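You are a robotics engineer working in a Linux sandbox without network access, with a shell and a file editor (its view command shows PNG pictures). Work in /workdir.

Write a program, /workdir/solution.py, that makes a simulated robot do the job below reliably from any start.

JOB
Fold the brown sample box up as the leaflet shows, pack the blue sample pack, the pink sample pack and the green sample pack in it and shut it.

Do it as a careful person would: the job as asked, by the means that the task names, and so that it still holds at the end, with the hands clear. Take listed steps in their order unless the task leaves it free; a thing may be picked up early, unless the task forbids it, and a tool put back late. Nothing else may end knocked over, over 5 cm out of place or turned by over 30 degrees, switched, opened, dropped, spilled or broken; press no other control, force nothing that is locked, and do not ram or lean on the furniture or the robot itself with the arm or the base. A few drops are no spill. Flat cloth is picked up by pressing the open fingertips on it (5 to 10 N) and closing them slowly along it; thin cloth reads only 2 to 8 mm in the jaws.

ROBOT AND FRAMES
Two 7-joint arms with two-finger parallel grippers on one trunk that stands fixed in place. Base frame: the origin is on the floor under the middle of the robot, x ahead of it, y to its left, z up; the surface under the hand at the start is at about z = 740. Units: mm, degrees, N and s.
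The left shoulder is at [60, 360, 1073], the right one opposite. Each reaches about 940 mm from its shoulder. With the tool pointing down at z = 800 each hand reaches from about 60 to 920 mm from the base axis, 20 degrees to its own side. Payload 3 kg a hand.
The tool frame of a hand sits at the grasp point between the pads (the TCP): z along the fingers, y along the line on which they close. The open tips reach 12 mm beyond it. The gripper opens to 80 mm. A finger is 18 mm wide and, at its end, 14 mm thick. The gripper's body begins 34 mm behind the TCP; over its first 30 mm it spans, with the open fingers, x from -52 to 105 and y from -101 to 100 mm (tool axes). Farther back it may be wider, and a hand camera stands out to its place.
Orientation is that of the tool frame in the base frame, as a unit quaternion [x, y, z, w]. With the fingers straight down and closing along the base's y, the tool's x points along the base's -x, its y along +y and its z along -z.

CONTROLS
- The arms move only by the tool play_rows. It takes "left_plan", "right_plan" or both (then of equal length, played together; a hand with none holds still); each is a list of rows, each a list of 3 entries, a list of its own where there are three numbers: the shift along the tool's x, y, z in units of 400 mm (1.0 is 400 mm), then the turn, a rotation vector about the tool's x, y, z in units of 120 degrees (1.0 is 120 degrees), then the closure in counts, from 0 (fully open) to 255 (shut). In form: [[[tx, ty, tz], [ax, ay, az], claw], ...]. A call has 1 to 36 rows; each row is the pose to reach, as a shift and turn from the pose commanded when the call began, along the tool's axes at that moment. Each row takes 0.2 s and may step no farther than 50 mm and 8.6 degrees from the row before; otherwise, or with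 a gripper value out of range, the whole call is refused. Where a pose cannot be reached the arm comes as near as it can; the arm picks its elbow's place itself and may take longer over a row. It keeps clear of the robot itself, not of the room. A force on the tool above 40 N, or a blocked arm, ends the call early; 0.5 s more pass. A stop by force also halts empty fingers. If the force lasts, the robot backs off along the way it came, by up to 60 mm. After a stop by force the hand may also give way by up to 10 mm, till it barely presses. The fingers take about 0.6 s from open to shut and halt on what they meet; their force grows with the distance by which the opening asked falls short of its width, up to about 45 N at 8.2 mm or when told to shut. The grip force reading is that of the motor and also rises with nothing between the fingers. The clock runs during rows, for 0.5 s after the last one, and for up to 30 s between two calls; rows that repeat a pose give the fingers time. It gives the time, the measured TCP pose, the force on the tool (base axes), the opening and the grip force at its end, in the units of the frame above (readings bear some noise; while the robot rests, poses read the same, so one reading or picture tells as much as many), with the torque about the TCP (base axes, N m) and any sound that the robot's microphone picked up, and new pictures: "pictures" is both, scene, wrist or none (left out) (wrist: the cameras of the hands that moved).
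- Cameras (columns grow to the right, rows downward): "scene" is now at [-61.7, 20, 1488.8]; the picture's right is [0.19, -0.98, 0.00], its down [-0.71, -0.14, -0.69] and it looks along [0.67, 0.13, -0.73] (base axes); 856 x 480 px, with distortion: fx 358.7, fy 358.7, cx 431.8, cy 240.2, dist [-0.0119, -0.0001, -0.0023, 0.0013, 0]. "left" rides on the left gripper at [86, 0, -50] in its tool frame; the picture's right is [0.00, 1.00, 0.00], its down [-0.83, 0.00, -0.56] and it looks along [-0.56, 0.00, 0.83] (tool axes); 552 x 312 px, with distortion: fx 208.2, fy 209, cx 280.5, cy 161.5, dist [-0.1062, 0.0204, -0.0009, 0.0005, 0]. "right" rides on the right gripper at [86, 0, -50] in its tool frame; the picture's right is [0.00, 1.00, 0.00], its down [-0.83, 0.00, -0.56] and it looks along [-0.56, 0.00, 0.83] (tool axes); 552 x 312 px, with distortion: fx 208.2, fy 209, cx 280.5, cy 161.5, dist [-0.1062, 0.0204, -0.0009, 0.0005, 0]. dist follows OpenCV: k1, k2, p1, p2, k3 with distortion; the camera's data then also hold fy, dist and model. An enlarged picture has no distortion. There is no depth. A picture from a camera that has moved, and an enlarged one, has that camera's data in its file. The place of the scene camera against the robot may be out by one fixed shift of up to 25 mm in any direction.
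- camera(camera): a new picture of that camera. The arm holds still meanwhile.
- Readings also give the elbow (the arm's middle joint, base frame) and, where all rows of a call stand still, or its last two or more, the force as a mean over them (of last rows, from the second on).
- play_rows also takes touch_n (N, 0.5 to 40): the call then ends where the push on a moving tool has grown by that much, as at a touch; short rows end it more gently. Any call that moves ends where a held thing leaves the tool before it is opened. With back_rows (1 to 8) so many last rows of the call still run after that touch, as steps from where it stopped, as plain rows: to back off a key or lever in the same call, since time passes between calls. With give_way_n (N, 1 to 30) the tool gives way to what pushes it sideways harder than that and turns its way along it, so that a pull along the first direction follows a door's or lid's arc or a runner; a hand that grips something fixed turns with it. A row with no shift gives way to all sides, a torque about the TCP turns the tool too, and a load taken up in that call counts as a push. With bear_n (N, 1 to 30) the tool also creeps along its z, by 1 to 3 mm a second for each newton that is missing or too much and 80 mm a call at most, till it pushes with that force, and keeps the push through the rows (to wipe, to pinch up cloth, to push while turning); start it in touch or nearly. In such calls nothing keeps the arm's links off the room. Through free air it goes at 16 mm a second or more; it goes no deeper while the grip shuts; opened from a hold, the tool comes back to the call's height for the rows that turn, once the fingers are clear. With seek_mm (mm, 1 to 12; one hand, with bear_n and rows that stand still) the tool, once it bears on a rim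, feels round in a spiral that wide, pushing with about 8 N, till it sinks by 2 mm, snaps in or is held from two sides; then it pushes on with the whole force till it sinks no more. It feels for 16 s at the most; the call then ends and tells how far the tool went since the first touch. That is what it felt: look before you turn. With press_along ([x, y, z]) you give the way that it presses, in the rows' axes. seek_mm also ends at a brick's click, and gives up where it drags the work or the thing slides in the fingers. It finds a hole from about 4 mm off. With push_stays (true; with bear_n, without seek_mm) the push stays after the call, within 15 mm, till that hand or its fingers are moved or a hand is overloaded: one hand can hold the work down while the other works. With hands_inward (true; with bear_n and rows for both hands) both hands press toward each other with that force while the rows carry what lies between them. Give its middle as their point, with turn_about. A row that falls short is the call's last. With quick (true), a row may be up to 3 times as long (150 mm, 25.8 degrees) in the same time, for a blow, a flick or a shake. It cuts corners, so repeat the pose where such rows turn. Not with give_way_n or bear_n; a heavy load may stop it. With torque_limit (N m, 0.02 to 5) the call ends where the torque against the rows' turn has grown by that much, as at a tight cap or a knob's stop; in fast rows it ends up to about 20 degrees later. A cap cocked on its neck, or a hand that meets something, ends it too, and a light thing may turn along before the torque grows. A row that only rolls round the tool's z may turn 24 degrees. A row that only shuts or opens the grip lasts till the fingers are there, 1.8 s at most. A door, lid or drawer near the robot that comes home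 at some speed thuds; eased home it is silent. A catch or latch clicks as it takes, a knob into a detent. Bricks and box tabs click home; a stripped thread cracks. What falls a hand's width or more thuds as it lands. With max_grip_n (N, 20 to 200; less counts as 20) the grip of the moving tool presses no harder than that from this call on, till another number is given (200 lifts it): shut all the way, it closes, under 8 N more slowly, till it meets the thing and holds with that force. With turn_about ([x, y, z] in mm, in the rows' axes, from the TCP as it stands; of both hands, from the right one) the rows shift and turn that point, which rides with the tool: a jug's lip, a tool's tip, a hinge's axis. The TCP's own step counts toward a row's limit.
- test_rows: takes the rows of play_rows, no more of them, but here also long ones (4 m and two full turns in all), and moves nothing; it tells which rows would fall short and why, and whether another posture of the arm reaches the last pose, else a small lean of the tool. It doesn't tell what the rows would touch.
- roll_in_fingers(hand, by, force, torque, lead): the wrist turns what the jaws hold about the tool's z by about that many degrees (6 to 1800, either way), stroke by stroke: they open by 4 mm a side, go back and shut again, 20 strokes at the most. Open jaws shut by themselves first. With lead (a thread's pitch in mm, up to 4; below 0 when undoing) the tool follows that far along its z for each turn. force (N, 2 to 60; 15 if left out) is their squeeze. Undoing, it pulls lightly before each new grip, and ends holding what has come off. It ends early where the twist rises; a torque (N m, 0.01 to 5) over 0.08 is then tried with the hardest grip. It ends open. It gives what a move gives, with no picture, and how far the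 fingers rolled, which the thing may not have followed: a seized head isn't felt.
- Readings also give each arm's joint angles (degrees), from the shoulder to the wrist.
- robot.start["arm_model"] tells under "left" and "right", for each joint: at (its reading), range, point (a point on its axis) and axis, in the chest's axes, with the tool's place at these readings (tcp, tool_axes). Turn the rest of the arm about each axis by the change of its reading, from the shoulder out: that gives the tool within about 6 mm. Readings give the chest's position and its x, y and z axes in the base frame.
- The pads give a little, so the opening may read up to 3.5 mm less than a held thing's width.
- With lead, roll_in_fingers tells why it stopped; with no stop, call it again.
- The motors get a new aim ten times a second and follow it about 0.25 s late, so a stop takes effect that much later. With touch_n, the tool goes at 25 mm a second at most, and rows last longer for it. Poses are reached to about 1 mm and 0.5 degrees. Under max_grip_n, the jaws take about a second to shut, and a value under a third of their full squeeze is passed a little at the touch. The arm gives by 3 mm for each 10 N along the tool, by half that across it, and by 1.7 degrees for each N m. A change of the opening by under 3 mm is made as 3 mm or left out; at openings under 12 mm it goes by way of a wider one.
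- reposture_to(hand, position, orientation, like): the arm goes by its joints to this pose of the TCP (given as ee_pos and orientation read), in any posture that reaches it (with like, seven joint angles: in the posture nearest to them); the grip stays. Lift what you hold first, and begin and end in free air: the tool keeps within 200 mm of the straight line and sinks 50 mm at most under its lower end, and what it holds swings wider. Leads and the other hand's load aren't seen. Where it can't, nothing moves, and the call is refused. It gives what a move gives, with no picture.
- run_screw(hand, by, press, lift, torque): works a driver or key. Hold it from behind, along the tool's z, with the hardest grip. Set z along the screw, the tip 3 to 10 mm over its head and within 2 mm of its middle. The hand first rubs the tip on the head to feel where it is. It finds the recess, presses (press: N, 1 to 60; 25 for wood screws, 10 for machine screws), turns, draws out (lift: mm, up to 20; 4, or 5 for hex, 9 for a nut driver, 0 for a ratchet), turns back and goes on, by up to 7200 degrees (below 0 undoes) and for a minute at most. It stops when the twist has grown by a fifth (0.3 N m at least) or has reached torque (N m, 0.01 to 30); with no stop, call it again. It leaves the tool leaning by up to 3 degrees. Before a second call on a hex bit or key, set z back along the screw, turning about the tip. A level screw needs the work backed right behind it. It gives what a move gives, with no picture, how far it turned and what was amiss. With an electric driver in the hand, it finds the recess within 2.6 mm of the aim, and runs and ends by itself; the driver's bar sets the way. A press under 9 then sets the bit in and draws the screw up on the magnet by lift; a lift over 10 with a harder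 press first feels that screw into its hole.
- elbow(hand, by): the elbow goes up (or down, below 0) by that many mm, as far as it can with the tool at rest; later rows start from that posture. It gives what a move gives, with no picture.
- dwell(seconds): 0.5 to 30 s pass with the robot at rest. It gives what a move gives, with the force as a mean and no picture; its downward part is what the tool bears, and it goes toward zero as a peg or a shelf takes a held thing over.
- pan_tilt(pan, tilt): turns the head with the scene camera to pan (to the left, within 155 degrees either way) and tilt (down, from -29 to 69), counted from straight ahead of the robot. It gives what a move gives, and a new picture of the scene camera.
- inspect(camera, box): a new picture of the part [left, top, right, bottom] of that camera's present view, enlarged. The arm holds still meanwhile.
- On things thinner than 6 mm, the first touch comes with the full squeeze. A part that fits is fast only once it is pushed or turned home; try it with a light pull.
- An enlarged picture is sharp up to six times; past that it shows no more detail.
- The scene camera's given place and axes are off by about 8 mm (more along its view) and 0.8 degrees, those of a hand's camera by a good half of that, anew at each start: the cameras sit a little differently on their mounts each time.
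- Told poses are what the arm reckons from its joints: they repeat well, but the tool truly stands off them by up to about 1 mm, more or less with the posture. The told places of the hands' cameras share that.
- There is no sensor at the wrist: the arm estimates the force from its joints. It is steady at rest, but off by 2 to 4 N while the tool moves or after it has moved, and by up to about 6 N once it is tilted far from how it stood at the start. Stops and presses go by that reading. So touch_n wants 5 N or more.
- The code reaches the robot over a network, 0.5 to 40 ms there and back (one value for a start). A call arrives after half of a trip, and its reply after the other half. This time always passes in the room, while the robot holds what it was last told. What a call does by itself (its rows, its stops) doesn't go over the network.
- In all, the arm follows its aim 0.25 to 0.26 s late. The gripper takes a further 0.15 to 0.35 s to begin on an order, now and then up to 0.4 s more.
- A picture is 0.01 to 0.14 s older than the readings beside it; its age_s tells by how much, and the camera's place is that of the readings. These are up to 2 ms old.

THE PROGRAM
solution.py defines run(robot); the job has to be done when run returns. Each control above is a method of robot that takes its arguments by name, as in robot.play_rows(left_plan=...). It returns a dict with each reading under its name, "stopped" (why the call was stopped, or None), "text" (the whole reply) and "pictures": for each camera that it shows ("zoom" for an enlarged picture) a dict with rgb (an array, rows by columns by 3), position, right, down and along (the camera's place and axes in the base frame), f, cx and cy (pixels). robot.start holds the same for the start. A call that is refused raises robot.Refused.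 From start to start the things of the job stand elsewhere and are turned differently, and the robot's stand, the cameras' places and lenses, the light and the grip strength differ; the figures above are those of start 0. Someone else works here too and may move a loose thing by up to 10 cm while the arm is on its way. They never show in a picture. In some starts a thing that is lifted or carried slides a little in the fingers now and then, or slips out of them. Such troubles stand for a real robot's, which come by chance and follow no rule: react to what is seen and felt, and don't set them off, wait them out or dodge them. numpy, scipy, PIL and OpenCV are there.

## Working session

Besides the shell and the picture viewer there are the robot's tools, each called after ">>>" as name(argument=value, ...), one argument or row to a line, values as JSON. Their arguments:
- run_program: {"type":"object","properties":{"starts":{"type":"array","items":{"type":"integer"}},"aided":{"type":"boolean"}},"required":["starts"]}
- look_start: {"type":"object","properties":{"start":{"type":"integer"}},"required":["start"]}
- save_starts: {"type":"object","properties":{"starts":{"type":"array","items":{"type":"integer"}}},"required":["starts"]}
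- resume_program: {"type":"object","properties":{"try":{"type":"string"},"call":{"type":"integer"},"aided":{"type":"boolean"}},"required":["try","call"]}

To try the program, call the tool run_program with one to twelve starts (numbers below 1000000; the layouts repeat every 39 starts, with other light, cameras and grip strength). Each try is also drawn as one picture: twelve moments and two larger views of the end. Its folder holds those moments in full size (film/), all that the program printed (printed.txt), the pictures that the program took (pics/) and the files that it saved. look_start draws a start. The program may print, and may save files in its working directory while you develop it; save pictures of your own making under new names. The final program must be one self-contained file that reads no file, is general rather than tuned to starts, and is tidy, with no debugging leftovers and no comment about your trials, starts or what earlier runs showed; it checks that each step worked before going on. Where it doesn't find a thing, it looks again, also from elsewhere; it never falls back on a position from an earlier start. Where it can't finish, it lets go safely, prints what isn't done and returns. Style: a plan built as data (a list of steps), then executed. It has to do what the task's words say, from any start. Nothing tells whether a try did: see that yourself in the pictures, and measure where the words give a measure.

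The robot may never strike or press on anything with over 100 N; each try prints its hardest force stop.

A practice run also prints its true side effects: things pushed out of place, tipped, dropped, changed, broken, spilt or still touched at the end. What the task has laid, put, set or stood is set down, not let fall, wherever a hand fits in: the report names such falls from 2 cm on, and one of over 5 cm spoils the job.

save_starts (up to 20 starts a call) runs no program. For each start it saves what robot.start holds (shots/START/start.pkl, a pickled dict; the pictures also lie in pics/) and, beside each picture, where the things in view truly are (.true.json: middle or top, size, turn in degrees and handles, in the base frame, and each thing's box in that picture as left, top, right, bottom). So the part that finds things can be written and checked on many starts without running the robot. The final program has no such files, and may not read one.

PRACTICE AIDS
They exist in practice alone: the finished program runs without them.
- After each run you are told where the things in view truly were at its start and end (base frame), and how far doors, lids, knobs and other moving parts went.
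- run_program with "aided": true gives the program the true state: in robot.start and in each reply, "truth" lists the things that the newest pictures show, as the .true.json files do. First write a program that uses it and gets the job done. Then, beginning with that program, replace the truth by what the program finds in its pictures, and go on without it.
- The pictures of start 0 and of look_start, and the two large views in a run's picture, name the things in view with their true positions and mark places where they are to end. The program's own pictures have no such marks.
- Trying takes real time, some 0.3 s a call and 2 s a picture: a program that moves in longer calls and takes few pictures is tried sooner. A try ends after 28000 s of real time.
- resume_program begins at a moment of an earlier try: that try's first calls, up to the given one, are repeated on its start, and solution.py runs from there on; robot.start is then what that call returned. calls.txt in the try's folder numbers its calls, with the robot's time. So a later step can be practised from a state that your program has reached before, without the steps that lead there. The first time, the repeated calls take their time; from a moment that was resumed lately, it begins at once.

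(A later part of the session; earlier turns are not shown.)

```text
truly, at the start (base frame, mm): brown sample box middle [670.0, -311.0, 741.0], turned -173.0 degrees; blue sample pack middle [515.0, 137.0, 749.0], turned 160.0 degrees; brown sample box inside top [670.0, -312.0, 743.0], turned -173.0 degrees; pink sample pack middle [513.0, 7.0, 749.0], turned 173.0 degrees; green sample pack middle [762.0, 104.0, 749.0], turned 57.0 degrees; brown sample box right back ear middle [569.0, -430.0, 741.0], turned to 0.0 degrees (shut 90.0, open 0.0); brown sample box right side middle [555.0, -326.0, 741.0], turned to 0.0 degrees (shut 90.0, open 0.0); brown sample box right lid wing middle [592.0, -532.0, 741.0], turned to 0.0 degrees (shut 90.0, open 0.0); brown sample box back wall middle [683.0, -416.0, 741.0], turned to -0.0 degrees (shut 90.0, open 0.0); brown sample box right front ear middle [541.0, -219.0, 741.0], turned to -0.0 degrees (shut 90.0, open 0.0); brown sample box lid middle [696.0, -515.0, 741.0], turned to 0.0 degrees (shut 90.0, open 0.0); brown sample box front wall middle [656.0, -206.0, 741.0], turned to -0.0 degrees (shut 90.0, open 0.0); brown sample box wall top middle [653.0, -179.0, 741.0], turned to -0.0 degrees (shut 90.0, open 0.0); brown sample box left back ear middle [798.0, -400.0, 741.0], turned to 0.0 degrees (shut 90.0, open 0.0); brown sample box inner wall middle [649.0, -152.0, 741.0], turned to 0.0 degrees (shut 90.0, open 0.0); brown sample box left side middle [784.0, -296.0, 741.0], turned to 0.0 degrees (shut 90.0, open 0.0)
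truly, at the end (base frame, mm): brown sample box middle [554.0, -38.0, 741.0], turned 180.0 degrees; blue sample pack middle [607.0, -45.0, 752.0], turned 89.0 degrees; pink sample pack middle [566.0, -44.0, 752.0], turned -91.0 degrees; green sample pack middle [512.0, -42.0, 752.0], turned 90.0 degrees; brown sample box right back ear middle [489.0, -116.0, 766.0], turned to 89.7 degrees (shut 90.0, open 0.0); brown sample box back wall middle [554.0, -121.0, 766.0], turned to 87.5 degrees (shut 90.0, open 0.0); brown sample box left back ear middle [618.0, -117.0, 766.0], turned to 89.7 degrees (shut 90.0, open 0.0)
truly, parts that move: brown sample box right back ear turns from 90 (shut) to 0 (open) degrees: 0 at the start, -5.6 to 172 on the way, 89.7 at the end; brown sample box right side turns from 90 (shut) to 0 (open) degrees: 0 at the start, 0 to 137.3 on the way, 89.5 at the end; brown sample box right lid wing turns from 90 (shut) to 0 (open) degrees: 0 at the start, 0 to 155.8 on the way, 89.6 at the end; brown sample box back wall turns from 90 (shut) to 0 (open) degrees: -0 at the start, -1 to 90.5 on the way, 87.5 at the end; brown sample box right front ear turns from 90 (shut) to 0 (open) degrees: -0 at the start, -5.7 to 137.6 on the way, 89.6 at the end; brown sample box lid turns from 90 (shut) to 0 (open) degrees: 0 at the start, -1 to 94.5 on the way, 94.5 at the end; brown sample box front wall turns from 90 (shut) to 0 (open) degrees: -0 at the start, -2.6 to 91.1 on the way, 89.5 at the end; brown sample box wall top turns from 90 (shut) to 0 (open) degrees: -0 at the start, -0.4 to 87.9 on the way, 83.8 at the end
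fold the back ears in: stopped in row 5 (left hand): the force on the tool passed its limit at 40 N (the readings are from after the stop); the commanded pose is now the measured one

start 63: the program ran to its end; ended at 823 s after 448 calls; force stops 1, the hardest at 47 N; side effects: none; picture: runs/103_start63/film.png
truly, at the start (base frame, mm): brown sample box middle [545.0, -80.0, 741.0], turned -167.0 degrees; blue sample pack middle [500.0, 193.0, 749.0], turned 56.0 degrees; brown sample box inside top [546.0, -81.0, 743.0], turned -167.0 degrees; pink sample pack middle [588.0, 221.0, 749.0], turned -90.0 degrees; green sample pack middle [683.0, 252.0, 749.0], turned -89.0 degrees; brown sample box right side middle [433.0, -106.0, 741.0], turned to 0.0 degrees (shut 90.0, open 0.0); brown sample box front wall middle [521.0, 23.0, 741.0], turned to -0.0 degrees (shut 90.0, open 0.0); brown sample box right front ear middle [408.0, -2.0, 741.0], turned to -0.0 degrees (shut 90.0, open 0.0); brown sample box wall top middle [515.0, 50.0, 741.0], turned to -0.0 degrees (shut 90.0, open 0.0); brown sample box inner wall middle [509.0, 76.0, 741.0], turned to 0.0 degrees (shut 90.0, open 0.0); brown sample box right back ear middle [457.0, -209.0, 741.0], turned to 0.0 degrees (shut 90.0, open 0.0); brown sample box back wall middle [570.0, -182.0, 741.0], turned to -0.0 degrees (shut 90.0, open 0.0); brown sample box left side middle [658.0, -53.0, 741.0], turned to 0.0 degrees (shut 90.0, open 0.0); brown sample box left front ear middle [633.0, 52.0, 741.0], turned to -0.0 degrees (shut 90.0, open 0.0); brown sample box left back ear middle [682.0, -155.0, 741.0], turned to 0.0 degrees (shut 90.0, open 0.0); brown sample box lid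 middle [593.0, -280.0, 741.0], turned to 0.0 degrees (shut 90.0, open 0.0)
truly, at the end (base frame, mm): brown sample box middle [571.0, -34.0, 741.0], turned 180.0 degrees; blue sample pack middle [623.0, -41.0, 752.0], turned 90.0 degrees; pink sample pack middle [583.0, -41.0, 752.0], turned -90.0 degrees; green sample pack middle [529.0, -40.0, 752.0], turned -91.0 degrees; brown sample box right back ear middle [506.0, -113.0, 766.0], turned to 89.6 degrees (shut 90.0, open 0.0); brown sample box back wall middle [571.0, -116.0, 766.0], turned to 90.0 degrees (shut 90.0, open 0.0)
truly, parts that move: brown sample box right side turns from 90 (shut) to 0 (open) degrees: 0 at the start, 0 to 138.5 on the way, 89.4 at the end; brown sample box front wall turns from 90 (shut) to 0 (open) degrees: -0 at the start, -1.5 to 90.9 on the way, 89.5 at the end; brown sample box right front ear turns from 90 (shut) to 0 (open) degrees: -0 at the start, -8.3 to 138.2 on the way, 89.6 at the end; brown sample box wall top turns from 90 (shut) to 0 (open) degrees: -0 at the start, -0.4 to 87.4 on the way, 77.8 at the end; brown sample box inner wall turns from 90 (shut) to 0 (open) degrees: 0 at the start, 0 to 123.3 on the way, 101.1 at the end; brown sample box right back ear turns from 90 (shut) to 0 (open) degrees: 0 at the start, -8.3 to 163.5 on the way, 89.6 at the end; brown sample box back wall turns from 90 (shut) to 0 (open) degrees: -0 at the start, -0.5 to 90.5 on the way, 90 at the end; brown sample box left side turns from 90 (shut) to 0 (open) degrees: 0 at the start, 0 to 136.2 on the way, 89.4 at the end
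roll the inner wall over: stopped in row 4 (left hand): the force on the tool passed its limit at 47 N (the readings are from after the stop); the commanded pose is now the measured one
pack the pink pack: the pink pack is not in the fingers

start 65: the program ran to its end; ended at 792 s after 421 calls; force stops 1, the hardest at 40 N; side effects: none; picture: runs/103_start65/film.png
truly, at the start (base frame, mm): brown sample box middle [556.0, -213.0, 741.0], turned 153.0 degrees; blue sample pack middle [427.0, 166.0, 749.0], turned -25.0 degrees; brown sample box inside top [555.0, -215.0, 743.0], turned 153.0 degrees; pink sample pack middle [605.0, 169.0, 749.0], turned -42.0 degrees; green sample pack middle [406.0, -5.0, 749.0], turned -129.0 degrees; brown sample box back wall middle [508.0, -307.0, 741.0], turned to -0.0 degrees (shut 90.0, open 0.0); brown sample box lid middle [462.0, -396.0, 741.0], turned to 0.0 degrees (shut 90.0, open 0.0); brown sample box left back ear middle [611.0, -359.0, 741.0], turned to 0.0 degrees (shut 90.0, open 0.0); brown sample box left lid wing middle [554.0, -448.0, 741.0], turned to 0.0 degrees (shut 90.0, open 0.0); brown sample box right back ear middle [405.0, -254.0, 741.0], turned to 0.0 degrees (shut 90.0, open 0.0); brown sample box right lid wing middle [367.0, -351.0, 741.0], turned to 0.0 degrees (shut 90.0, open 0.0); brown sample box left side middle [659.0, -266.0, 741.0], turned to 0.0 degrees (shut 90.0, open 0.0); brown sample box right front ear middle [503.0, -65.0, 741.0], turned to -0.0 degrees (shut 90.0, open 0.0); brown sample box right side middle [453.0, -160.0, 741.0], turned to 0.0 degrees (shut 90.0, open 0.0); brown sample box lid flap middle [418.0, -482.0, 741.0], turned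 to 0.0 degrees (shut 90.0, open 0.0); brown sample box inner wall middle [629.0, -71.0, 741.0], turned to 0.0 degrees (shut 90.0, open 0.0)
truly, at the end (base frame, mm): brown sample box middle [507.0, -41.0, 741.0], turned 178.0 degrees; blue sample pack middle [555.0, -43.0, 752.0], turned -94.0 degrees; pink sample pack middle [515.0, -43.0, 752.0], turned -94.0 degrees; green sample pack middle [467.0, -39.0, 752.0], turned -92.0 degrees; brown sample box back wall middle [504.0, -123.0, 766.0], turned to 87.5 degrees (shut 90.0, open 0.0); brown sample box right back ear middle [440.0, -117.0, 766.0], turned to 89.5 degrees (shut 90.0, open 0.0); brown sample box left back ear middle [569.0, -121.0, 766.0], turned to 89.5 degrees (shut 90.0, open 0.0)
truly, parts that move: brown sample box back wall turns from 90 (shut) to 0 (open) degrees: -0 at the start, -0.5 to 90.5 on the way, 87.5 at the end; brown sample box lid turns from 90 (shut) to 0 (open) degrees: 0 at the start, -1.1 to 94.9 on the way, 94.9 at the end; brown sample box left back ear turns from 90 (shut) to 0 (open) degrees: 0 at the start, -8.2 to 166.3 on the way, 89.5 at the end; brown sample box left lid wing turns from 90 (shut) to 0 (open) degrees: 0 at the start, 0 to 155.2 on the way, 89.3 at the end; brown sample box right back ear turns from 90 (shut) to 0 (open) degrees: 0 at the start, -5.5 to 159.5 on the way, 89.5 at the end; brown sample box right lid wing turns from 90 (shut) to 0 (open) degrees: 0 at the start, 0 to 156.9 on the way, 90.2 at the end; brown sample box left side turns from 90 (shut) to 0 (open) degrees: 0 at the start, 0 to 138.5 on the way, 89.6 at the end; brown sample box right front ear turns from 90 (shut) to 0 (open) degrees: -0 at the start, -5.5 to 136.9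 on the way, 89.6 at the end
fold the back ears in: stopped in row 4 (left hand): the force on the tool passed its limit at 40 N (the readings are from after the stop); the commanded pose is now the measured one

start 68: the program ran to its end; ended at 768 s after 410 calls; force stops 0; side effects: none; picture: runs/103_start68/film.png
truly, at the start (base frame, mm): brown sample box middle [576.0, -104.0, 741.0], turned 151.0 degrees; blue sample pack middle [503.0, 135.0, 749.0], turned 153.0 degrees; brown sample box inside top [575.0, -106.0, 743.0], turned 151.0 degrees; pink sample pack middle [634.0, 224.0, 749.0], turned 104.0 degrees; green sample pack middle [633.0, 111.0, 749.0], turned 153.0 degrees; brown sample box left side middle [677.0, -161.0, 741.0], turned to 0.0 degrees (shut 90.0, open 0.0); brown sample box left back ear middle [625.0, -253.0, 741.0], turned to 0.0 degrees (shut 90.0, open 0.0); brown sample box left front ear middle [729.0, -67.0, 741.0], turned to -0.0 degrees (shut 90.0, open 0.0); brown sample box back wall middle [524.0, -197.0, 741.0], turned to -0.0 degrees (shut 90.0, open 0.0); leaflet middle [936.0, -98.0, 873.0], turned -80.0 degrees; brown sample box front wall middle [628.0, -12.0, 741.0], turned to -0.0 degrees (shut 90.0, open 0.0); brown sample box right front ear middle [528.0, 46.0, 741.0], turned to -0.0 degrees (shut 90.0, open 0.0); brown sample box wall top middle [641.0, 12.0, 741.0], turned to -0.0 degrees (shut 90.0, open 0.0); brown sample box left lid wing middle [566.0, -339.0, 741.0], turned to 0.0 degrees (shut 90.0, open 0.0); brown sample box inner wall middle [654.0, 35.0, 741.0], turned to 0.0 degrees (shut 90.0, open 0.0); brown sample box lid middle [475.0, -284.0, 741.0], turned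 to 0.0 degrees (shut 90.0, open 0.0)
truly, at the end (base frame, mm): brown sample box middle [567.0, -40.0, 741.0], turned 178.0 degrees; blue sample pack middle [616.0, -43.0, 752.0], turned 88.0 degrees; pink sample pack middle [576.0, -43.0, 752.0], turned 88.0 degrees; green sample pack middle [526.0, -40.0, 752.0], turned 88.0 degrees; brown sample box right back ear middle [499.0, -115.0, 766.0], turned to 89.7 degrees (shut 90.0, open 0.0); brown sample box back wall middle [564.0, -122.0, 766.0], turned to 87.6 degrees (shut 90.0, open 0.0); brown sample box left back ear middle [628.0, -120.0, 766.0], turned to 89.7 degrees (shut 90.0, open 0.0)
truly, parts that move: brown sample box left side turns from 90 (shut) to 0 (open) degrees: 0 at the start, 0 to 137.5 on the way, 89.6 at the end; brown sample box left back ear turns from 90 (shut) to 0 (open) degrees: 0 at the start, -6.1 to 164.4 on the way, 89.7 at the end; brown sample box left front ear turns from 90 (shut) to 0 (open) degrees: -0 at the start, -6.1 to 138.4 on the way, 89.6 at the end; brown sample box back wall turns from 90 (shut) to 0 (open) degrees: -0 at the start, -0.7 to 90.5 on the way, 87.6 at the end; brown sample box front wall turns from 90 (shut) to 0 (open) degrees: -0 at the start, -0.3 to 90.8 on the way, 89.4 at the end; brown sample box right front ear turns from 90 (shut) to 0 (open) degrees: -0 at the start, -6 to 136.8 on the way, 89.6 at the end; brown sample box wall top turns from 90 (shut) to 0 (open) degrees: -0 at the start, -0.4 to 87.7 on the way, 82.9 at the end; brown sample box left lid wing turns from 90 (shut) to 0 (open) degrees: 0 at the start, 0 to 159.8 on the way, 92 at the end
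fold the far side up: the fingertip has slipped off the edge

start 70: the program ran to its end; ended at 825 s after 455 calls; force stops 0; side effects: none; picture: runs/103_start70/film.png
truly, at the start (base frame, mm): brown sample box middle [641.0, -136.0, 741.0], turned -149.0 degrees; blue sample pack middle [607.0, 206.0, 749.0], turned -6.0 degrees; brown sample box inside top [642.0, -137.0, 743.0], turned -149.0 degrees; pink sample pack middle [796.0, 250.0, 749.0], turned 131.0 degrees; green sample pack middle [762.0, 109.0, 749.0], turned 80.0 degrees; brown sample box right side middle [542.0, -195.0, 741.0], turned to 0.0 degrees (shut 90.0, open 0.0); brown sample box right back ear middle [596.0, -285.0, 741.0], turned to 0.0 degrees (shut 90.0, open 0.0); brown sample box right front ear middle [487.0, -103.0, 741.0], turned to -0.0 degrees (shut 90.0, open 0.0); brown sample box back wall middle [695.0, -227.0, 741.0], turned to -0.0 degrees (shut 90.0, open 0.0); brown sample box inner wall middle [559.0, 2.0, 741.0], turned to 0.0 degrees (shut 90.0, open 0.0); brown sample box front wall middle [587.0, -45.0, 741.0], turned to -0.0 degrees (shut 90.0, open 0.0); brown sample box wall top middle [573.0, -21.0, 741.0], turned to -0.0 degrees (shut 90.0, open 0.0); brown sample box right lid wing middle [658.0, -370.0, 741.0], turned to 0.0 degrees (shut 90.0, open 0.0); brown sample box lid middle [747.0, -313.0, 741.0], turned to 0.0 degrees (shut 90.0, open 0.0); brown sample box left side middle [740.0, -77.0, 741.0], turned to 0.0 degrees (shut 90.0, open 0.0); brown sample box left back ear middle [794.0, -167.0, 741.0], turned to 0.0 degrees (shut 90.0, open 0.0)
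truly, at the end (base frame, mm): brown sample box middle [606.0, -42.0, 741.0], turned 179.0 degrees; blue sample pack middle [661.0, -47.0, 752.0], turned 89.0 degrees; pink sample pack middle [620.0, -46.0, 752.0], turned 89.0 degrees; green sample pack middle [569.0, -45.0, 752.0], turned 88.0 degrees; brown sample box back wall middle [604.0, -125.0, 766.0], turned to 87.7 degrees (shut 90.0, open 0.0)
truly, parts that move: brown sample box right side turns from 90 (shut) to 0 (open) degrees: 0 at the start, 0 to 137.8 on the way, 89.6 at the end; brown sample box right back ear turns from 90 (shut) to 0 (open) degrees: 0 at the start, -6.8 to 162.9 on the way, 89.4 at the end; brown sample box right front ear turns from 90 (shut) to 0 (open) degrees: -0 at the start, -6.9 to 136.5 on the way, 89.6 at the end; brown sample box back wall turns from 90 (shut) to 0 (open) degrees: -0 at the start, -0.4 to 90.5 on the way, 87.7 at the end; brown sample box inner wall turns from 90 (shut) to 0 (open) degrees: 0 at the start, 0 to 110.7 on the way, 95.9 at the end; brown sample box front wall turns from 90 (shut) to 0 (open) degrees: -0 at the start, -1.1 to 90.8 on the way, 89.4 at the end; brown sample box wall top turns from 90 (shut) to 0 (open) degrees: -0 at the start, -0.4 to 88.1 on the way, 83.2 at the end; brown sample box right lid wing turns from 90 (shut) to 0 (open) degrees: 0 at the start, -0.6 to 157.9 on the way, 91 at the end
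clear the packs off the work place: the green pack is not in the fingers
clear the packs off the work place: the green pack is not in the fingers
fold the near side up: the fingertip has slipped off the edge
pack the blue pack: the blue pack is not in the fingers

start 72: the program ran to its end; ended at 719 s after 369 calls; force stops 0; side effects: none; picture: runs/103_start72/film.png
truly, at the start (base frame, mm): brown sample box middle [549.0, -33.0, 741.0], turned 145.0 degrees; blue sample pack middle [435.0, 219.0, 749.0], turned 145.0 degrees; brown sample box inside top [548.0, -34.0, 743.0], turned 145.0 degrees; pink sample pack middle [607.0, 288.0, 749.0], turned -156.0 degrees; green sample pack middle [726.0, 190.0, 749.0], turned -84.0 degrees; leaflet middle [853.0, -100.0, 873.0], turned -87.0 degrees; brown sample box right front ear middle [515.0, 121.0, 741.0], turned to -0.0 degrees (shut 90.0, open 0.0); brown sample box left side middle [644.0, -99.0, 741.0], turned to 0.0 degrees (shut 90.0, open 0.0); brown sample box left back ear middle [583.0, -185.0, 741.0], turned to 0.0 degrees (shut 90.0, open 0.0); brown sample box left front ear middle [705.0, -11.0, 741.0], turned to -0.0 degrees (shut 90.0, open 0.0); brown sample box inner wall middle [640.0, 98.0, 741.0], turned to 0.0 degrees (shut 90.0, open 0.0); brown sample box back wall middle [488.0, -120.0, 741.0], turned to -0.0 degrees (shut 90.0, open 0.0); brown sample box right side middle [454.0, 33.0, 741.0], turned to 0.0 degrees (shut 90.0, open 0.0); brown sample box wall top middle [625.0, 76.0, 741.0], turned to -0.0 degrees (shut 90.0, open 0.0); brown sample box front wall middle [609.0, 54.0, 741.0], turned to -0.0 degrees (shut 90.0, open 0.0); brown sample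 box left lid wing middle [516.0, -265.0, 741.0], turned to 0.0 degrees (shut 90.0, open 0.0)
truly, at the end (base frame, mm): brown sample box middle [495.0, -36.0, 741.0], turned 178.0 degrees; blue sample pack middle [544.0, -43.0, 752.0], turned 88.0 degrees; brown sample box inside top [495.0, -38.0, 743.0], turned 178.0 degrees; pink sample pack middle [504.0, -43.0, 752.0], turned -92.0 degrees; green sample pack middle [453.0, -38.0, 752.0], turned -92.0 degrees; brown sample box back wall middle [492.0, -119.0, 766.0], turned to 87.8 degrees (shut 90.0, open 0.0); brown sample box left back ear middle [557.0, -117.0, 766.0], turned to 89.5 degrees (shut 90.0, open 0.0)
truly, parts that move: brown sample box right front ear turns from 90 (shut) to 0 (open) degrees: -0 at the start, -7.5 to 137.5 on the way, 89.6 at the end; brown sample box left side turns from 90 (shut) to 0 (open) degrees: 0 at the start, 0 to 137.7 on the way, 89.6 at the end; brown sample box left back ear turns from 90 (shut) to 0 (open) degrees: 0 at the start, -6.5 to 162.9 on the way, 89.5 at the end; brown sample box left front ear turns from 90 (shut) to 0 (open) degrees: -0 at the start, -6.6 to 138.5 on the way, 89.6 at the end; brown sample box inner wall turns from 90 (shut) to 0 (open) degrees: 0 at the start, 0 to 111.9 on the way, 95.4 at the end; brown sample box back wall turns from 90 (shut) to 0 (open) degrees: -0 at the start, -1 to 90.5 on the way, 87.8 at the end; brown sample box right side turns from 90 (shut) to 0 (open) degrees: 0 at the start, 0 to 138.1 on the way, 89.6 at the end; brown sample box wall top turns from 90 (shut) to 0 (open) degrees: -0 at the start, -0.4 to 87.7 on the way, 83.7 at the end

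start 73: the program ran to its end; ended at 723 s after 372 calls; force stops 0; side effects: none; picture: runs/103_start73/film.png
truly, at the start (base frame, mm): brown sample box middle [687.0, -128.0, 741.0], turned -172.0 degrees; blue sample pack middle [614.0, 216.0, 749.0], turned 0.0 degrees; brown sample box inside top [687.0, -130.0, 743.0], turned -172.0 degrees; pink sample pack middle [705.0, 126.0, 749.0], turned -3.0 degrees; green sample pack middle [661.0, 338.0, 749.0], turned 3.0 degrees; brown sample box right side middle [572.0, -145.0, 741.0], turned to 0.0 degrees (shut 90.0, open 0.0); brown sample box right back ear middle [588.0, -249.0, 741.0], turned to 0.0 degrees (shut 90.0, open 0.0); brown sample box back wall middle [702.0, -233.0, 741.0], turned to -0.0 degrees (shut 90.0, open 0.0); brown sample box right front ear middle [557.0, -39.0, 741.0], turned to -0.0 degrees (shut 90.0, open 0.0); brown sample box right lid wing middle [613.0, -351.0, 741.0], turned to 0.0 degrees (shut 90.0, open 0.0); brown sample box front wall middle [671.0, -24.0, 741.0], turned to -0.0 degrees (shut 90.0, open 0.0); brown sample box lid middle [717.0, -333.0, 741.0], turned to 0.0 degrees (shut 90.0, open 0.0); brown sample box wall top middle [668.0, 3.0, 741.0], turned to -0.0 degrees (shut 90.0, open 0.0); brown sample box inner wall middle [664.0, 30.0, 741.0], turned to 0.0 degrees (shut 90.0, open 0.0); brown sample box left side middle [801.0, -112.0, 741.0], turned to 0.0 degrees (shut 90.0, open 0.0); brown sample box left back ear middle [816.0, -216.0, 741.0], turned to 0.0 degrees (shut 90.0, open 0.0)
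truly, at the end (base frame, mm): brown sample box middle [573.0, -42.0, 741.0], turned 179.0 degrees; blue sample pack middle [622.0, -48.0, 752.0], turned 88.0 degrees; brown sample box inside top [573.0, -44.0, 743.0], turned 179.0 degrees; pink sample pack middle [582.0, -48.0, 752.0], turned 88.0 degrees; green sample pack middle [531.0, -47.0, 752.0], turned 88.0 degrees; brown sample box right back ear middle [507.0, -119.0, 766.0], turned to 89.8 degrees (shut 90.0, open 0.0); brown sample box back wall middle [571.0, -125.0, 766.0], turned to 88.0 degrees (shut 90.0, open 0.0); brown sample box left back ear middle [636.0, -122.0, 766.0], turned to 89.4 degrees (shut 90.0, open 0.0)
truly, parts that move: brown sample box right side turns from 90 (shut) to 0 (open) degrees: 0 at the start, 0 to 138 on the way, 89.6 at the end; brown sample box right back ear turns from 90 (shut) to 0 (open) degrees: 0 at the start, -7.1 to 168.5 on the way, 89.8 at the end; brown sample box back wall turns from 90 (shut) to 0 (open) degrees: -0 at the start, -1.3 to 90.5 on the way, 88 at the end; brown sample box right front ear turns from 90 (shut) to 0 (open) degrees: -0 at the start, -7.1 to 138.8 on the way, 89.6 at the end; brown sample box right lid wing turns from 90 (shut) to 0 (open) degrees: 0 at the start, 0 to 157.3 on the way, 90.4 at the end; brown sample box front wall turns from 90 (shut) to 0 (open) degrees: -0 at the start, -1.1 to 90.8 on the way, 89.5 at the end; brown sample box lid turns from 90 (shut) to 0 (open) degrees: 0 at the start, -1.2 to 94.4 on the way, 94.4 at the end; brown sample box wall top turns from 90 (shut) to 0 (open) degrees: -0 at the start, -0.4 to 87.6 on the way, 82.3 at the end

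start 74: the program ran to its end; ended at 739 s after 377 calls; force stops 0; side effects: none; picture: runs/103_start74/film.png
truly, at the start (base frame, mm): brown sample box middle [658.0, -112.0, 741.0], turned -180.0 degrees; blue sample pack middle [572.0, 310.0, 749.0], turned -19.0 degrees; brown sample box inside top [658.0, -114.0, 743.0], turned -180.0 degrees; pink sample pack middle [715.0, 179.0, 749.0], turned 132.0 degrees; green sample pack middle [816.0, 301.0, 749.0], turned 162.0 degrees; brown sample box right side middle [543.0, -113.0, 741.0], turned to 0.0 degrees (shut 90.0, open 0.0); brown sample box right front ear middle [542.0, -5.0, 741.0], turned to -0.0 degrees (shut 90.0, open 0.0); brown sample box right back ear middle [543.0, -218.0, 741.0], turned to 0.0 degrees (shut 90.0, open 0.0); brown sample box front wall middle [658.0, -7.0, 741.0], turned to -0.0 degrees (shut 90.0, open 0.0); brown sample box wall top middle [658.0, 21.0, 741.0], turned to -0.0 degrees (shut 90.0, open 0.0); brown sample box inner wall middle [658.0, 48.0, 741.0], turned to 0.0 degrees (shut 90.0, open 0.0); brown sample box back wall middle [659.0, -218.0, 741.0], turned to -0.0 degrees (shut 90.0, open 0.0); brown sample box right lid wing middle [554.0, -322.0, 741.0], turned to 0.0 degrees (shut 90.0, open 0.0)
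truly, at the end (base frame, mm): brown sample box middle [600.0, -38.0, 741.0], turned 180.0 degrees; blue sample pack middle [651.0, -40.0, 752.0], turned -90.0 degrees; pink sample pack middle [610.0, -42.0, 752.0], turned 90.0 degrees; green sample pack middle [562.0, -38.0, 752.0], turned 89.0 degrees; brown sample box right back ear middle [536.0, -116.0, 766.0], turned to 89.7 degrees (shut 90.0, open 0.0); brown sample box back wall middle [600.0, -120.0, 766.0], turned to 87.6 degrees (shut 90.0, open 0.0)
truly, parts that move: brown sample box right side turns from 90 (shut) to 0 (open) degrees: 0 at the start, 0 to 136.4 on the way, 89.6 at the end; brown sample box right front ear turns from 90 (shut) to 0 (open) degrees: -0 at the start, -4 to 137.3 on the way, 89.6 at the end; brown sample box right back ear turns from 90 (shut) to 0 (open) degrees: 0 at the start, -4 to 164 on the way, 89.7 at the end; brown sample box front wall turns from 90 (shut) to 0 (open) degrees: -0 at the start, -0.1 to 90.8 on the way, 89.4 at the end; brown sample box wall top turns from 90 (shut) to 0 (open) degrees: -0 at the start, -0.4 to 87.3 on the way, 83.8 at the end; brown sample box inner wall turns from 90 (shut) to 0 (open) degrees: 0 at the start, 0 to 109.6 on the way, 95.3 at the end; brown sample box back wall turns from 90 (shut) to 0 (open) degrees: -0 at the start, -1.2 to 90.5 on the way, 87.6 at the end; brown sample box right lid wing turns from 90 (shut) to 0 (open) degrees: 0 at the start, -0.7 to 157.2 on the way, 90.4 at the end
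pack the green pack: the green pack is not in the fingers

start 75: the program ran to its end; ended at 770 s after 400 calls; force stops 0; side effects: none; picture: runs/103_start75/film.png
truly, at the start (base frame, mm): brown sample box middle [698.0, -204.0, 741.0], turned 147.0 degrees; blue sample pack middle [538.0, 200.0, 749.0], turned -40.0 degrees; brown sample box inside top [697.0, -206.0, 743.0], turned 147.0 degrees; pink sample pack middle [680.0, 63.0, 749.0], turned -105.0 degrees; green sample pack middle [809.0, 81.0, 749.0], turned -26.0 degrees; brown sample box right back ear middle [544.0, -229.0, 741.0], turned to 0.0 degrees (shut 90.0, open 0.0); brown sample box right lid wing middle [495.0, -322.0, 741.0], turned to 0.0 degrees (shut 90.0, open 0.0); brown sample box right side middle [602.0, -141.0, 741.0], turned to 0.0 degrees (shut 90.0, open 0.0); brown sample box back wall middle [640.0, -293.0, 741.0], turned to -0.0 degrees (shut 90.0, open 0.0); brown sample box lid middle [585.0, -377.0, 741.0], turned to 0.0 degrees (shut 90.0, open 0.0); brown sample box lid flap middle [533.0, -457.0, 741.0], turned to 0.0 degrees (shut 90.0, open 0.0); brown sample box right front ear middle [660.0, -51.0, 741.0], turned to -0.0 degrees (shut 90.0, open 0.0); brown sample box left lid wing middle [672.0, -437.0, 741.0], turned to 0.0 degrees (shut 90.0, open 0.0); brown sample box left back ear middle [737.0, -355.0, 741.0], turned to 0.0 degrees (shut 90.0, open 0.0); brown sample box front wall middle [756.0, -116.0, 741.0], turned to -0.0 degrees (shut 90.0, open 0.0); brown sample box left side middle [795.0, -267.0, 741.0], turned to 0.0 degrees (shut 90.0, open 0.0)
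truly, at the end (base frame, mm): brown sample box middle [573.0, -38.0, 741.0], turned 178.0 degrees; blue sample pack middle [623.0, -42.0, 752.0], turned -91.0 degrees; pink sample pack middle [583.0, -41.0, 752.0], turned -91.0 degrees; green sample pack middle [533.0, -37.0, 752.0], turned -92.0 degrees; brown sample box right back ear middle [507.0, -115.0, 766.0], turned to 89.4 degrees (shut 90.0, open 0.0); brown sample box back wall middle [571.0, -121.0, 766.0], turned to 87.9 degrees (shut 90.0, open 0.0); brown sample box left back ear middle [636.0, -119.0, 766.0], turned to 89.4 degrees (shut 90.0, open 0.0)
truly, parts that move: brown sample box right back ear turns from 90 (shut) to 0 (open) degrees: 0 at the start, -6 to 164.2 on the way, 89.4 at the end; brown sample box right lid wing turns from 90 (shut) to 0 (open) degrees: 0 at the start, -0.1 to 156.2 on the way, 89.9 at the end; brown sample box right side turns from 90 (shut) to 0 (open) degrees: 0 at the start, 0 to 137.4 on the way, 89.6 at the end; brown sample box back wall turns from 90 (shut) to 0 (open) degrees: -0 at the start, -0.8 to 90.5 on the way, 87.9 at the end; brown sample box lid turns from 90 (shut) to 0 (open) degrees: 0 at the start, -1.1 to 94.6 on the way, 94.6 at the end; brown sample box lid flap turns from 90 (shut) to 0 (open) degrees: 0 at the start, 0 to 103.2 on the way, 85.2 at the end; brown sample box right front ear turns from 90 (shut) to 0 (open) degrees: -0 at the start, -6 to 136.6 on the way, 89.6 at the end; brown sample box left lid wing turns from 90 (shut) to 0 (open) degrees: 0 at the start, 0 to 157.4 on the way, 90.7 at the end
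```

```bash
cd /workdir && rm -rf src_v6 && cp -r src src_v6 && ./S 103 | cut -c1-190; awk '/roll the inner wall over *$/{f=1} f{print; n++} n>52{exit}' runs/103_start63/log.txt | sed -E 's/ (NFE|FFE|NBE|FBE)[0-9]+//g' | cut -c1-170
```

```text
== 103_start46 edge 438 left 352 station 570 -40 box(592,-219,187)   b(-69,-278,9,34) p(-36,-446,9,-83) g(-228,-347,9,-52) err(0.9,-0.2,0.4)
   25 t38 clear the packs off the work place TROUBLE the blue pack is not in the fingers
   46 t63 clear the packs off the work place #2 <- box(592,-219,187)  err(0.9,-0.2,0.4)  b(-131,-352,9,66) p(-36,-446,9,-83) g(-228,-347,9,-52)
   46 t63 clear the packs off the work place #2  TROUBLE the blue pack is not in the fingers
   61 t82 clear the packs off the work place #3 <- box(592,-219,187)  err(0.9,-0.2,0.4)  b(-130,-351,9,66) p(-36,-446,9,-83) g(-228,-347,9,-52)
   79 t105 fold the near side up TROUBLE the fingertip has slipped off the edge
   101 t140 fold the near side up #2 <- box(594,-217,188)  err(1.0,-0.1,-0.2)
   last: 416 t757 shut the lid  box(577,-41,179) FW89 WT83 IW96 NW90 FW91 F85 BW88 L95  b(-49,3,12,89) p(-9,3,12,89) g(40,3,12,-90) err(2.1,-0.9,-0.3) L-6 end 435
== 103_start56 edge 442 left 452 station 570 -40 box(671,-124,168)   b(190,-247,9,51) p(104,-379,9,77) g(-12,-368,9,-25) err(2.6,-0.4,-0.7)
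   352 t676 shut the lid TROUBLE stopped in row 2 (left hand): the force on the tool passed its limit at 40 N (the readings are from af
   369 t709 shut the lid #2 <- box(579,-43,177) NBE87 FBE89 FW89 WT83 IW96 NW91 FW93 F52 BW46 L23 err(4.4,0.0,-0.0)
   last: 369 t709 shut the lid #2 <- box(579,-43,  box(580,-39,177) FW89 WT83 IW96 NW91 FW92 F85 BW88 L95  b(-50,2,12,89) p(-10,2,12,89) g(39,0,12,89) err(4.1,-0.6,-0.6) L-4 end 388
== 103_start58 edge 442 left 500 station 570 -40 box(643,-33,156)   b(239,-148,9,-70) p(81,-317,9,68) g(159,-248,9,-72) err(2.6,-0.1,0.2)
   last: 358 t679 shut the lid  box(580,-47,178) FW89 WT83 IW96 NW90 FW91 F85 BW88 L95  b(-51,1,12,89) p(-10,4,12,89) g(40,-1,12,89) err(3.1,-0.6,-0.4) L-4 end 377
== 103_start61 edge 390 left 348 station 555 -40 box(670,-311,187)   b(99,-464,9,-27) p(117,-335,9,-14) g(-142,-401,9,50) err(-1.1,0.8,0.7)
   43 t64 clear the packs off the work place #2 <- box(670,-311,187)  err(-1.1,0.8,0.7)  b(123,-556,9,82) p(117,-335,9,-14) g(-142,-401,9,50)
   61 t89 clear the packs off the work place #3 <- box(670,-311,187)  err(-1.1,0.8,0.7)  b(123,-556,9,82) p(47,-559,9,83) g(-142,-401,9,50)
   78 t112 NEED# bring the blank within reach <- box(670,-311,187)  err(-1.1,0.8,0.7)
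   157 t273 fold the back ears in TROUBLE stopped in row 5 (left hand): the force on the tool passed its limit at 40 N (the readings are from af
   175 t303 fold the back ears in #2 <- box(559,-33,175) NS79 FS68 NFE79 FFE80 FBE69 err(-3.2,-0.1,0.7) FS+11 FBE-6
   246 t439 press the back ears in #2 <- box(554,-33,175) NBE91 FBE81 FW89 WT88 IW91 err(-2.6,0.2,0.5)
   last: 429 t797 shut the lid  box(554,-38,180) FW90 WT84 IW97 NW90 FW91 F84 BW88 L94  b(-53,7,12,89) p(-12,6,12,89) g(42,4,12,-90) err(-1.4,-1.0,-0.7) L-5 end 448
== 103_start63 edge 390 left 448 station 570 -40 box(545,-80,193)   b(-18,-276,9,43) p(-110,-284,9,77) g(-209,-292,9,78) err(0.2,-1.9,0.3)
   51 t71 clear the packs off the work place #2 <- box(545,-80,193)  err(0.2,-1.9,0.3)  b(-20,-309,9,77) p(-110,-284,9,77) g(-209,-292,9,78)
   173 t298 roll the inner wall over TROUBLE stopped in row 4 (left hand): the force on the tool passed its limit at 47 N (the readings are from af
   195 t340 roll the inner wall over #2 <- box(573,-39,180) NS80 FS79 NFE80 FFE78 NBE80 FBE81 FW51 WT39 IW66 err(-0.1,-2.5,0.0)
   360 t677 pack the pink pack TROUBLE the pink pack is not in the fingers
   375 t701 pack the pink pack #2 <- box(571,-38,180) NBE86 FBE88 FW90 WT78 IW101 NW89 FW91 F54 BW32 err(-0.2,-2.8,-0.2)  b(-36,6,12,89) p(-3,-203,9,-90) g(-112,-290,9,-89)
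   last: 429 t783 shut the lid  box(571,-34,180) FW90 WT78 IW101 NW89 FW91 F88 BW90 L92  b(-52,7,12,-90) p(-12,7,12,-90) g(42,6,12,89) err(0.5,-1.8,-0.2) F-11 end 448
== 103_start65 edge 342 left 400 station 495 -40 box(556,-213,153)   b(287,-279,9,2) p(130,-363,9,-15) g(228,-117,9,78) err(1.6,0.2,-0.3)
   44 t69 clear the packs off the work place #2 <- box(556,-213,153)  err(1.6,0.2,-0.3)  b(325,-331,9,-63) p(130,-363,9,-15) g(228,-117,9,78)
   62 t93 clear the packs off the work place #3 <- box(556,-213,153)  err(1.6,0.2,-0.3)  b(325,-331,9,-63) p(130,-363,9,-15) g(263,-375,9,-63)
   151 t257 fold the back ears in TROUBLE stopped in row 4 (left hand): the force on the tool passed its limit at 40 N (the readings are from af
   162 t276 fold the back ears in #2 <- box(495,-42,180) NS79 FS79 NFE79 FFE80 err(1.9,0.9,-0.5)
   last: 403 t752 shut the lid  box(507,-41,178) FW89 WT83 IW96 NW90 FW89 F85 BW88 L95  b(-48,0,12,88) p(-8,2,12,88) g(40,-1,12,-90) err(1.9,1.0,0.0) F-4 L-4 end 421
== 103_start68 edge 394 left 448 station 563 -40 box(576,-104,151)   b(180,-174,9,2) p(108,-315,9,-47) g(54,-216,9,2) err(0.9,-0.8,-0.2)
   44 t67 clear the packs off the work place #2 <- box(576,-104,151)  err(0.9,-0.8,-0.2)  b(241,-246,9,-61) p(108,-315,9,-47) g(54,-216,9,2)
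   90 t145 fold the far side up TROUBLE the fingertip has slipped off the edge
   109 t175 fold the far side up #2 <- box(561,-38,180) NS78 err(1.0,-0.6,-0.2)
   last: 391 t727 shut the lid  box(567,-40,178) FW89 WT83 IW96 NW90 FW92 F85 BW88 L95  b(-49,1,12,-90) p(-9,3,12,-90) g(41,1,12,-90) err(1.1,0.0,-0.5) F-10 end 410
== 103_start70 edge 490 left 400 station 570 -40 box(641,-136,211)   b(-147,-311,9,-37) p(-332,-251,9,-80) g(-230,-148,9,49) err(3.5,-1.9,-0.6)
   25 t39 clear the packs off the work place TROUBLE the green pack is not in the fingers
   40 t59 clear the packs off the work place #2 <- box(641,-136,211)  err(3.5,-1.9,-0.6)  b(-147,-311,9,-37) p(-332,-251,9,-80) g(-233,-148,9,50)
   40 t59 clear the packs off the work place #2  TROUBLE the green pack is not in the fingers
   61 t81 clear the packs off the work place #3 <- box(641,-136,211)  err(3.5,-1.9,-0.6)  b(-147,-311,9,-37) p(-332,-251,9,-80) g(-224,-237,9,56)
   79 t104 fold the near side up TROUBLE the fingertip has slipped off the edge
   98 t134 fold the near side up #2 <- box(642,-134,211) NS7 err(4.0,-2.0,-0.2)
   352 t650 pack the blue pack TROUBLE the blue pack is not in the fingers
   367 t675 pack the blue pack #2 <- box(604,-42,180) NBE86 FBE88 FW89 WT83 IW96 NW91 FW93 F54 BW32 err(4.9,-2.8,-1.5)  b(-6,-231,9,-6) p(-192,-292,9,-49) g(-126,-234,9,-90)
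   last: 437 t786 shut the lid  box(606,-42,179) FW89 WT83 IW96 NW91 FW92 F85 BW88 L95  b(-55,4,12,-90) p(-14,4,12,-90) g(37,4,12,89) err(4.8,-2.0,-0.7) F-10 end 455
== 103_start72 edge 342 left 452 station 491 -40 box(549,-33,145)   b(238,-141,9,0) p(137,-296,9,59) g(-17,-284,9,-49) err(-0.9,1.0,-0.0)
   last: 351 t678 shut the lid  box(495,-36,178) FW89 WT84 IW95 NW90 FW92 F85 BW88 L95  b(-49,5,12,-90) p(-9,7,12,-90) g(42,3,12,-90) err(0.0,0.4,-0.4) L+5 end 369
== 103_start73 edge 438 left 448 station 570 -40 box(687,-128,188)   b(24,-351,9,-8) p(-53,-249,9,-11) g(-39,-465,9,-5) err(-1.4,-1.1,0.3)
   last: 353 t681 shut the lid  box(573,-42,179) FW90 WT82 IW97 NW90 FW91 F85 BW88 L94  b(-49,5,12,89) p(-9,6,12,89) g(42,6,12,89) err(-0.9,-0.6,-0.6) end 372
== 103_start74 edge 486 left 456 station 570 -40 box(658,-112,180)   b(86,-422,9,-19) p(-57,-291,9,-48) g(-158,-413,9,-18) err(1.4,0.8,0.2)
   315 t630 pack the green pack TROUBLE the green pack is not in the fingers
   330 t654 pack the green pack #2 <- box(600,-40,180) NBE87 FBE87 FW89 WT84 IW95 NW91 FW92 F53 BW33 err(2.0,-0.1,-0.3)  b(-61,2,12,89) p(-20,4,12,89) g(-72,-147,9,-56)
   last: 358 t697 shut the lid  box(600,-38,180) FW89 WT84 IW95 NW90 FW92 F85 BW88 L95  b(-51,2,12,-90) p(-10,4,12,-90) g(38,0,12,89) err(2.8,0.1,-0.5) L-5 end 377
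== 103_start75 edge 442 left 400 station 570 -40 box(698,-204,147)   b(354,-252,9,-7) p(161,-214,9,-72) g(62,-299,9,7) err(1.0,-0.4,-0.3)
   43 t64 clear the packs off the work place #2 <- box(698,-204,147)  err(1.0,-0.4,-0.3)  b(381,-282,9,-57) p(161,-214,9,-72) g(62,-299,9,7)
   last: 381 t728 shut the lid  box(573,-38,178) FW90 WT82 IW97 NW90 FW91 F85 BW88 L95  b(-50,2,12,-89) p(-10,3,12,-89) g(40,0,12,-90) err(2.1,-0.2,0.1) F-11 end 400
173 t298 roll the inner wall over 
      174 L[-45.5 -227.2 87.0] f[-0.5 0.4 0.4] w43.6 g0 R[93.2 53.0 76.4] f[-0.4 0.2 -0.4] w30.1 g0 box(571,-39,180) NS79 FS78 FW22
      176 L[-45.1 -226.9 36.9] f[-0.4 -0.2 1.3] w43.6 g0 R[93.1 52.4 36.4] f[1.8 1.5 -0.5] w30.1 g0 box(571,-39,180) NS79 FS78 FW22
      177 R[93.1 52.9 36.7] f[0.7 0.3 0.2] w2.5 g40 box(571,-39,180) NS87 FS78 FW22
      178 R[93.2 52.9 36.6] f[2.4 1.8 7.8] w2.5 g40 box(571,-39,180) NS87 FS78 FW22
      179 L[-45.7 -64.7 56.5] f[-0.8 1.6 6.3] w43.7 g1 box(574,-43,179) NS87 FS87 FW91 WT76 IW15
      180 L[-46.1 -74.2 38.3] f[1.0 3.5 11.5] w13.9 g9 box(574,-42,179) NS88 FS88 FW90 WT75 IW95
      181 L[-45.6 -75.3 38.3] f[1.6 2.0 12.5] w11.7 g20 box(573,-42,179) NS88 FS88 FW90 WT70 IW103
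      182 L[-45.6 -76.9 38.2] f[1.8 0.6 11.4] w9.0 g40 box(573,-42,179) NS88 FS88 FW90 WT70 IW110
      183 L[-44.8 -76.0 39.4] f[2.1 2.2 1.5] w20.2 g1 box(572,-39,180) NS87 FS87 FW88 WT61 IW96
      184 L[-45.5 -78.3 38.9] f[1.5 -2.4 2.7] w8.8 g39 box(573,-40,179) NS88 FS88 FW90 WT65 IW115
   ! 185 stopped in row 4 (left hand): the force on the tool passed its limit a : 1, the hardest at 47 N
      185 L[-46.7 -78.7 39.1] f[2.2 -0.2 4.4] w8.6 g40 box(574,-40,180) NS88 FS88 FW90 WT64 IW115
   TROUBLE stopped in row 4 (left hand): the force on the tool passed its limit at 47 N (the readings are from after the stop); the commanded pose is now the measured one
      186 L[-46.5 -78.3 39.6] f[0.9 1.5 1.1] w38.9 g1 box(573,-40,180) NS88 FS88 FW87 WT55 IW92
      187 L[-45.7 -78.4 98.2] f[0.4 0.4 -0.3] w38.7 g0 box(573,-39,180) NS87 FS79 FW51 WT39 IW66
      188 R[91.5 53.2 36.2] f[-0.1 -0.6 0.1] w32.6 g0 box(573,-39,180) NS80 FS79 FW51 WT39 IW66
      189 R[94.6 68.6 93.9] f[-0.1 -0.1 -1.0] w32.6 g0 box(573,-39,180) NS80 FS79 FW51 WT39 IW66
      190 L[99.1 -540.8 188.4] f[-0.6 -0.2 0.5] w38.7 g0 box(573,-39,180) NS80 FS79 FW51 WT39 IW66
      191 R[104.0 458.8 189.5] f[1.2 0.6 0.2] w32.6 g0 box(573,-39,180) NS80 FS79 FW51 WT39 IW66
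195 t340 roll the inner wall over #2 <- box(573,-39,180) NS80 FS79 FW51 WT39 IW66 err(-0.1,-2.5,0.0) 
      196 L[-45.2 -87.7 97.4] f[0.7 -0.2 -2.3] w69.7 g0 R[92.7 52.8 77.1] f[0.8 1.0 -0.4] w29.5 g0 box(573,-39,180) NS80 FS79 FW51 WT39 IW66
      198 L[-45.3 -87.4 47.2] f[-0.0 -0.4 0.1] w69.7 g0 R[93.4 52.7 36.7] f[0.6 0.1 0.4] w29.5 g0 box(573,-39,180) NS80 FS79 FW51 WT39 IW66
      199 R[93.3 52.8 36.9] f[0.5 0.3 0.7] w2.5 g40 box(573,-40,180) NS87 FS78 FW50 WT39 IW66
      200 R[93.3 52.8 36.8] f[1.9 1.9 8.4] w2.5 g40 box(573,-40,180) NS87 FS78 FW50 WT39 IW66
      201 L[-45.3 -69.4 47.6] f[5.1 9.6 26.8] w27.5 g40 box(574,-41,179) NS87 FS83 FW89 WT24 IW109
      202 L[-45.4 -73.2 46.7] f[4.0 3.3 29.9] w19.6 g35 box(574,-41,179) NS87 FS85 FW89 WT34 IW113
      203 L[-45.6 -77.6 43.8] f[6.2 -3.6 24.0] w8.6 g40 box(574,-41,179) NS87 FS87 FW91 WT54 IW123
      204 L[-44.9 -77.3 45.2] f[2.2 2.8 3.6] w20.7 g0 box(574,-40,180) NS87 FS87 FW88 WT53 IW102
   ! 205 stopped in row 4 (left hand): the held thing left the tool; the comman : 1, the hardest at 47 N
      205 L[-45.6 -79.3 44.7] f[1.3 0.2 1.2] w9.5 g6 box(574,-40,180) NS88 FS88 FW90 WT57 IW119
      206 L[-46.6 -78.9 35.1] f[-1.7 0.0 7.3] w9.2 g5 box(574,-41,180) NS88 FS88 FW90 WT62 IW117
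      207 L[-46.7 -79.4 19.6] f[-1.2 -5.3 9.7] w9.4 g5 box(573,-40,180) NS88 FS88 FW90 WT63 IW116
      208 L[-46.9 -79.2 19.2] f[2.5 -7.2 21.8] w9.5 g6 box(573,-40,180) NS88 FS88 FW90 WT66 IW113
      209 L[-46.9 -78.9 19.1] f[3.4 -7.9 24.3] w9.7 g6 box(573,-40,180) NS88 FS88 FW90 WT68 IW111
      210 L[-47.3 -78.5 18.1] f[6.3 -9.4 31.2] w10.3 g8 box(573,-41,179) NS89 FS89 FW90 WT76 IW103
   ! 211 heard: click, click
      211 L[-47.5 -78.3 17.7] f[5.9 -7.2 30.8] w10.1 g8 box(573,-41,179) NS89 FS89 FW90 WT80 IW100
      212 L[-47.8 -76.7 17.0] f[6.1 -5.1 31.7] w16.0 g0 box(573,-41,179) NS89 FS89 FW91 WT87 IW93
      213 L[-45.0 -78.0 19.9] f[-0.1 0.6 0.3] w16.0 g0 box(573,-40,180,t1) NS89 FS89 FW89 WT86 IW93
      214 L[-44.9 -78.0 20.1] f[0.0 0.7 0.1] w40.1 g0 box(573,-40,180,t1) NS89 FS89 FW89 WT86 IW93
      215 L[-44.7 -77.9 85.2] f[0.6 -0.1 -0.2] w40.1 g0 box(574,-40,180,t1) NS89 FS89 FW89 WT86 IW93
      216 R[92.6 52.9 36.8] f[1.3 0.6 -0.5] w30.6 g0 box(574,-40,180) NS89 FS89 FW89 WT86 IW93
      217 R[92.5 92.8 106.0] f[0.4 0.9 -1.2] w30.6 g0 box(574,-40,180) NS89 FS89 FW89 WT86 IW93
      218 L[101.5 -541.8 185.6] f[0.5 0.7 -0.1] w40.1 g0 R[103.8 459.1 192.3] f[1.2 1.3 0.1] w30.6 g0 box(574,-40,180) NS89 FS89 FW89 WT86 IW93
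    ok box(574,-40,180) NS89 FS89 FW89 WT86 IW93  err(-1.1,-2.2,0.0) WT+14
221 t391 press the back ears in 
      222 L[0.2 -48.4 22.1] f[0.8 -0.5 -0.9] w0.0 g30 R[-40.5 104.2 74.6] f[1.1 0.8 -1.0] w0.0 g32 box(574,-40,180) NS89 FS89 FW89 WT86 IW93
      224 L[0.2 -48.3 17.5] f[4.7 -5.7 18.7] w0.0 g30 box(574,-40,180) NS89 FS89 FW89 WT86 IW93
      225 R[-39.2 104.8 39.8] f[1.6 -0.2 -0.3] w0.0 g32 box(574,-40,180) NS89 FS89 FW89 WT86 IW93
      226 R[-65.6 50.6 38.9] f[2.8 0.1 0.7] w0.0 g31 box(574,-40,180) NS89 FS89 FW89 WT86 IW93
      227 R[-40.8 103.8 38.5] f[1.3 0.6 -0.2] w0.0 g31 box(574,-40,180) NS89 FS89 FW89 WT86 IW93
      228 R[38.6 104.3 38.9] f[0.7 0.8 -0.2] w0.0 g32 box(574,-40,180) NS89 FS89 FW89 WT86 IW93
```

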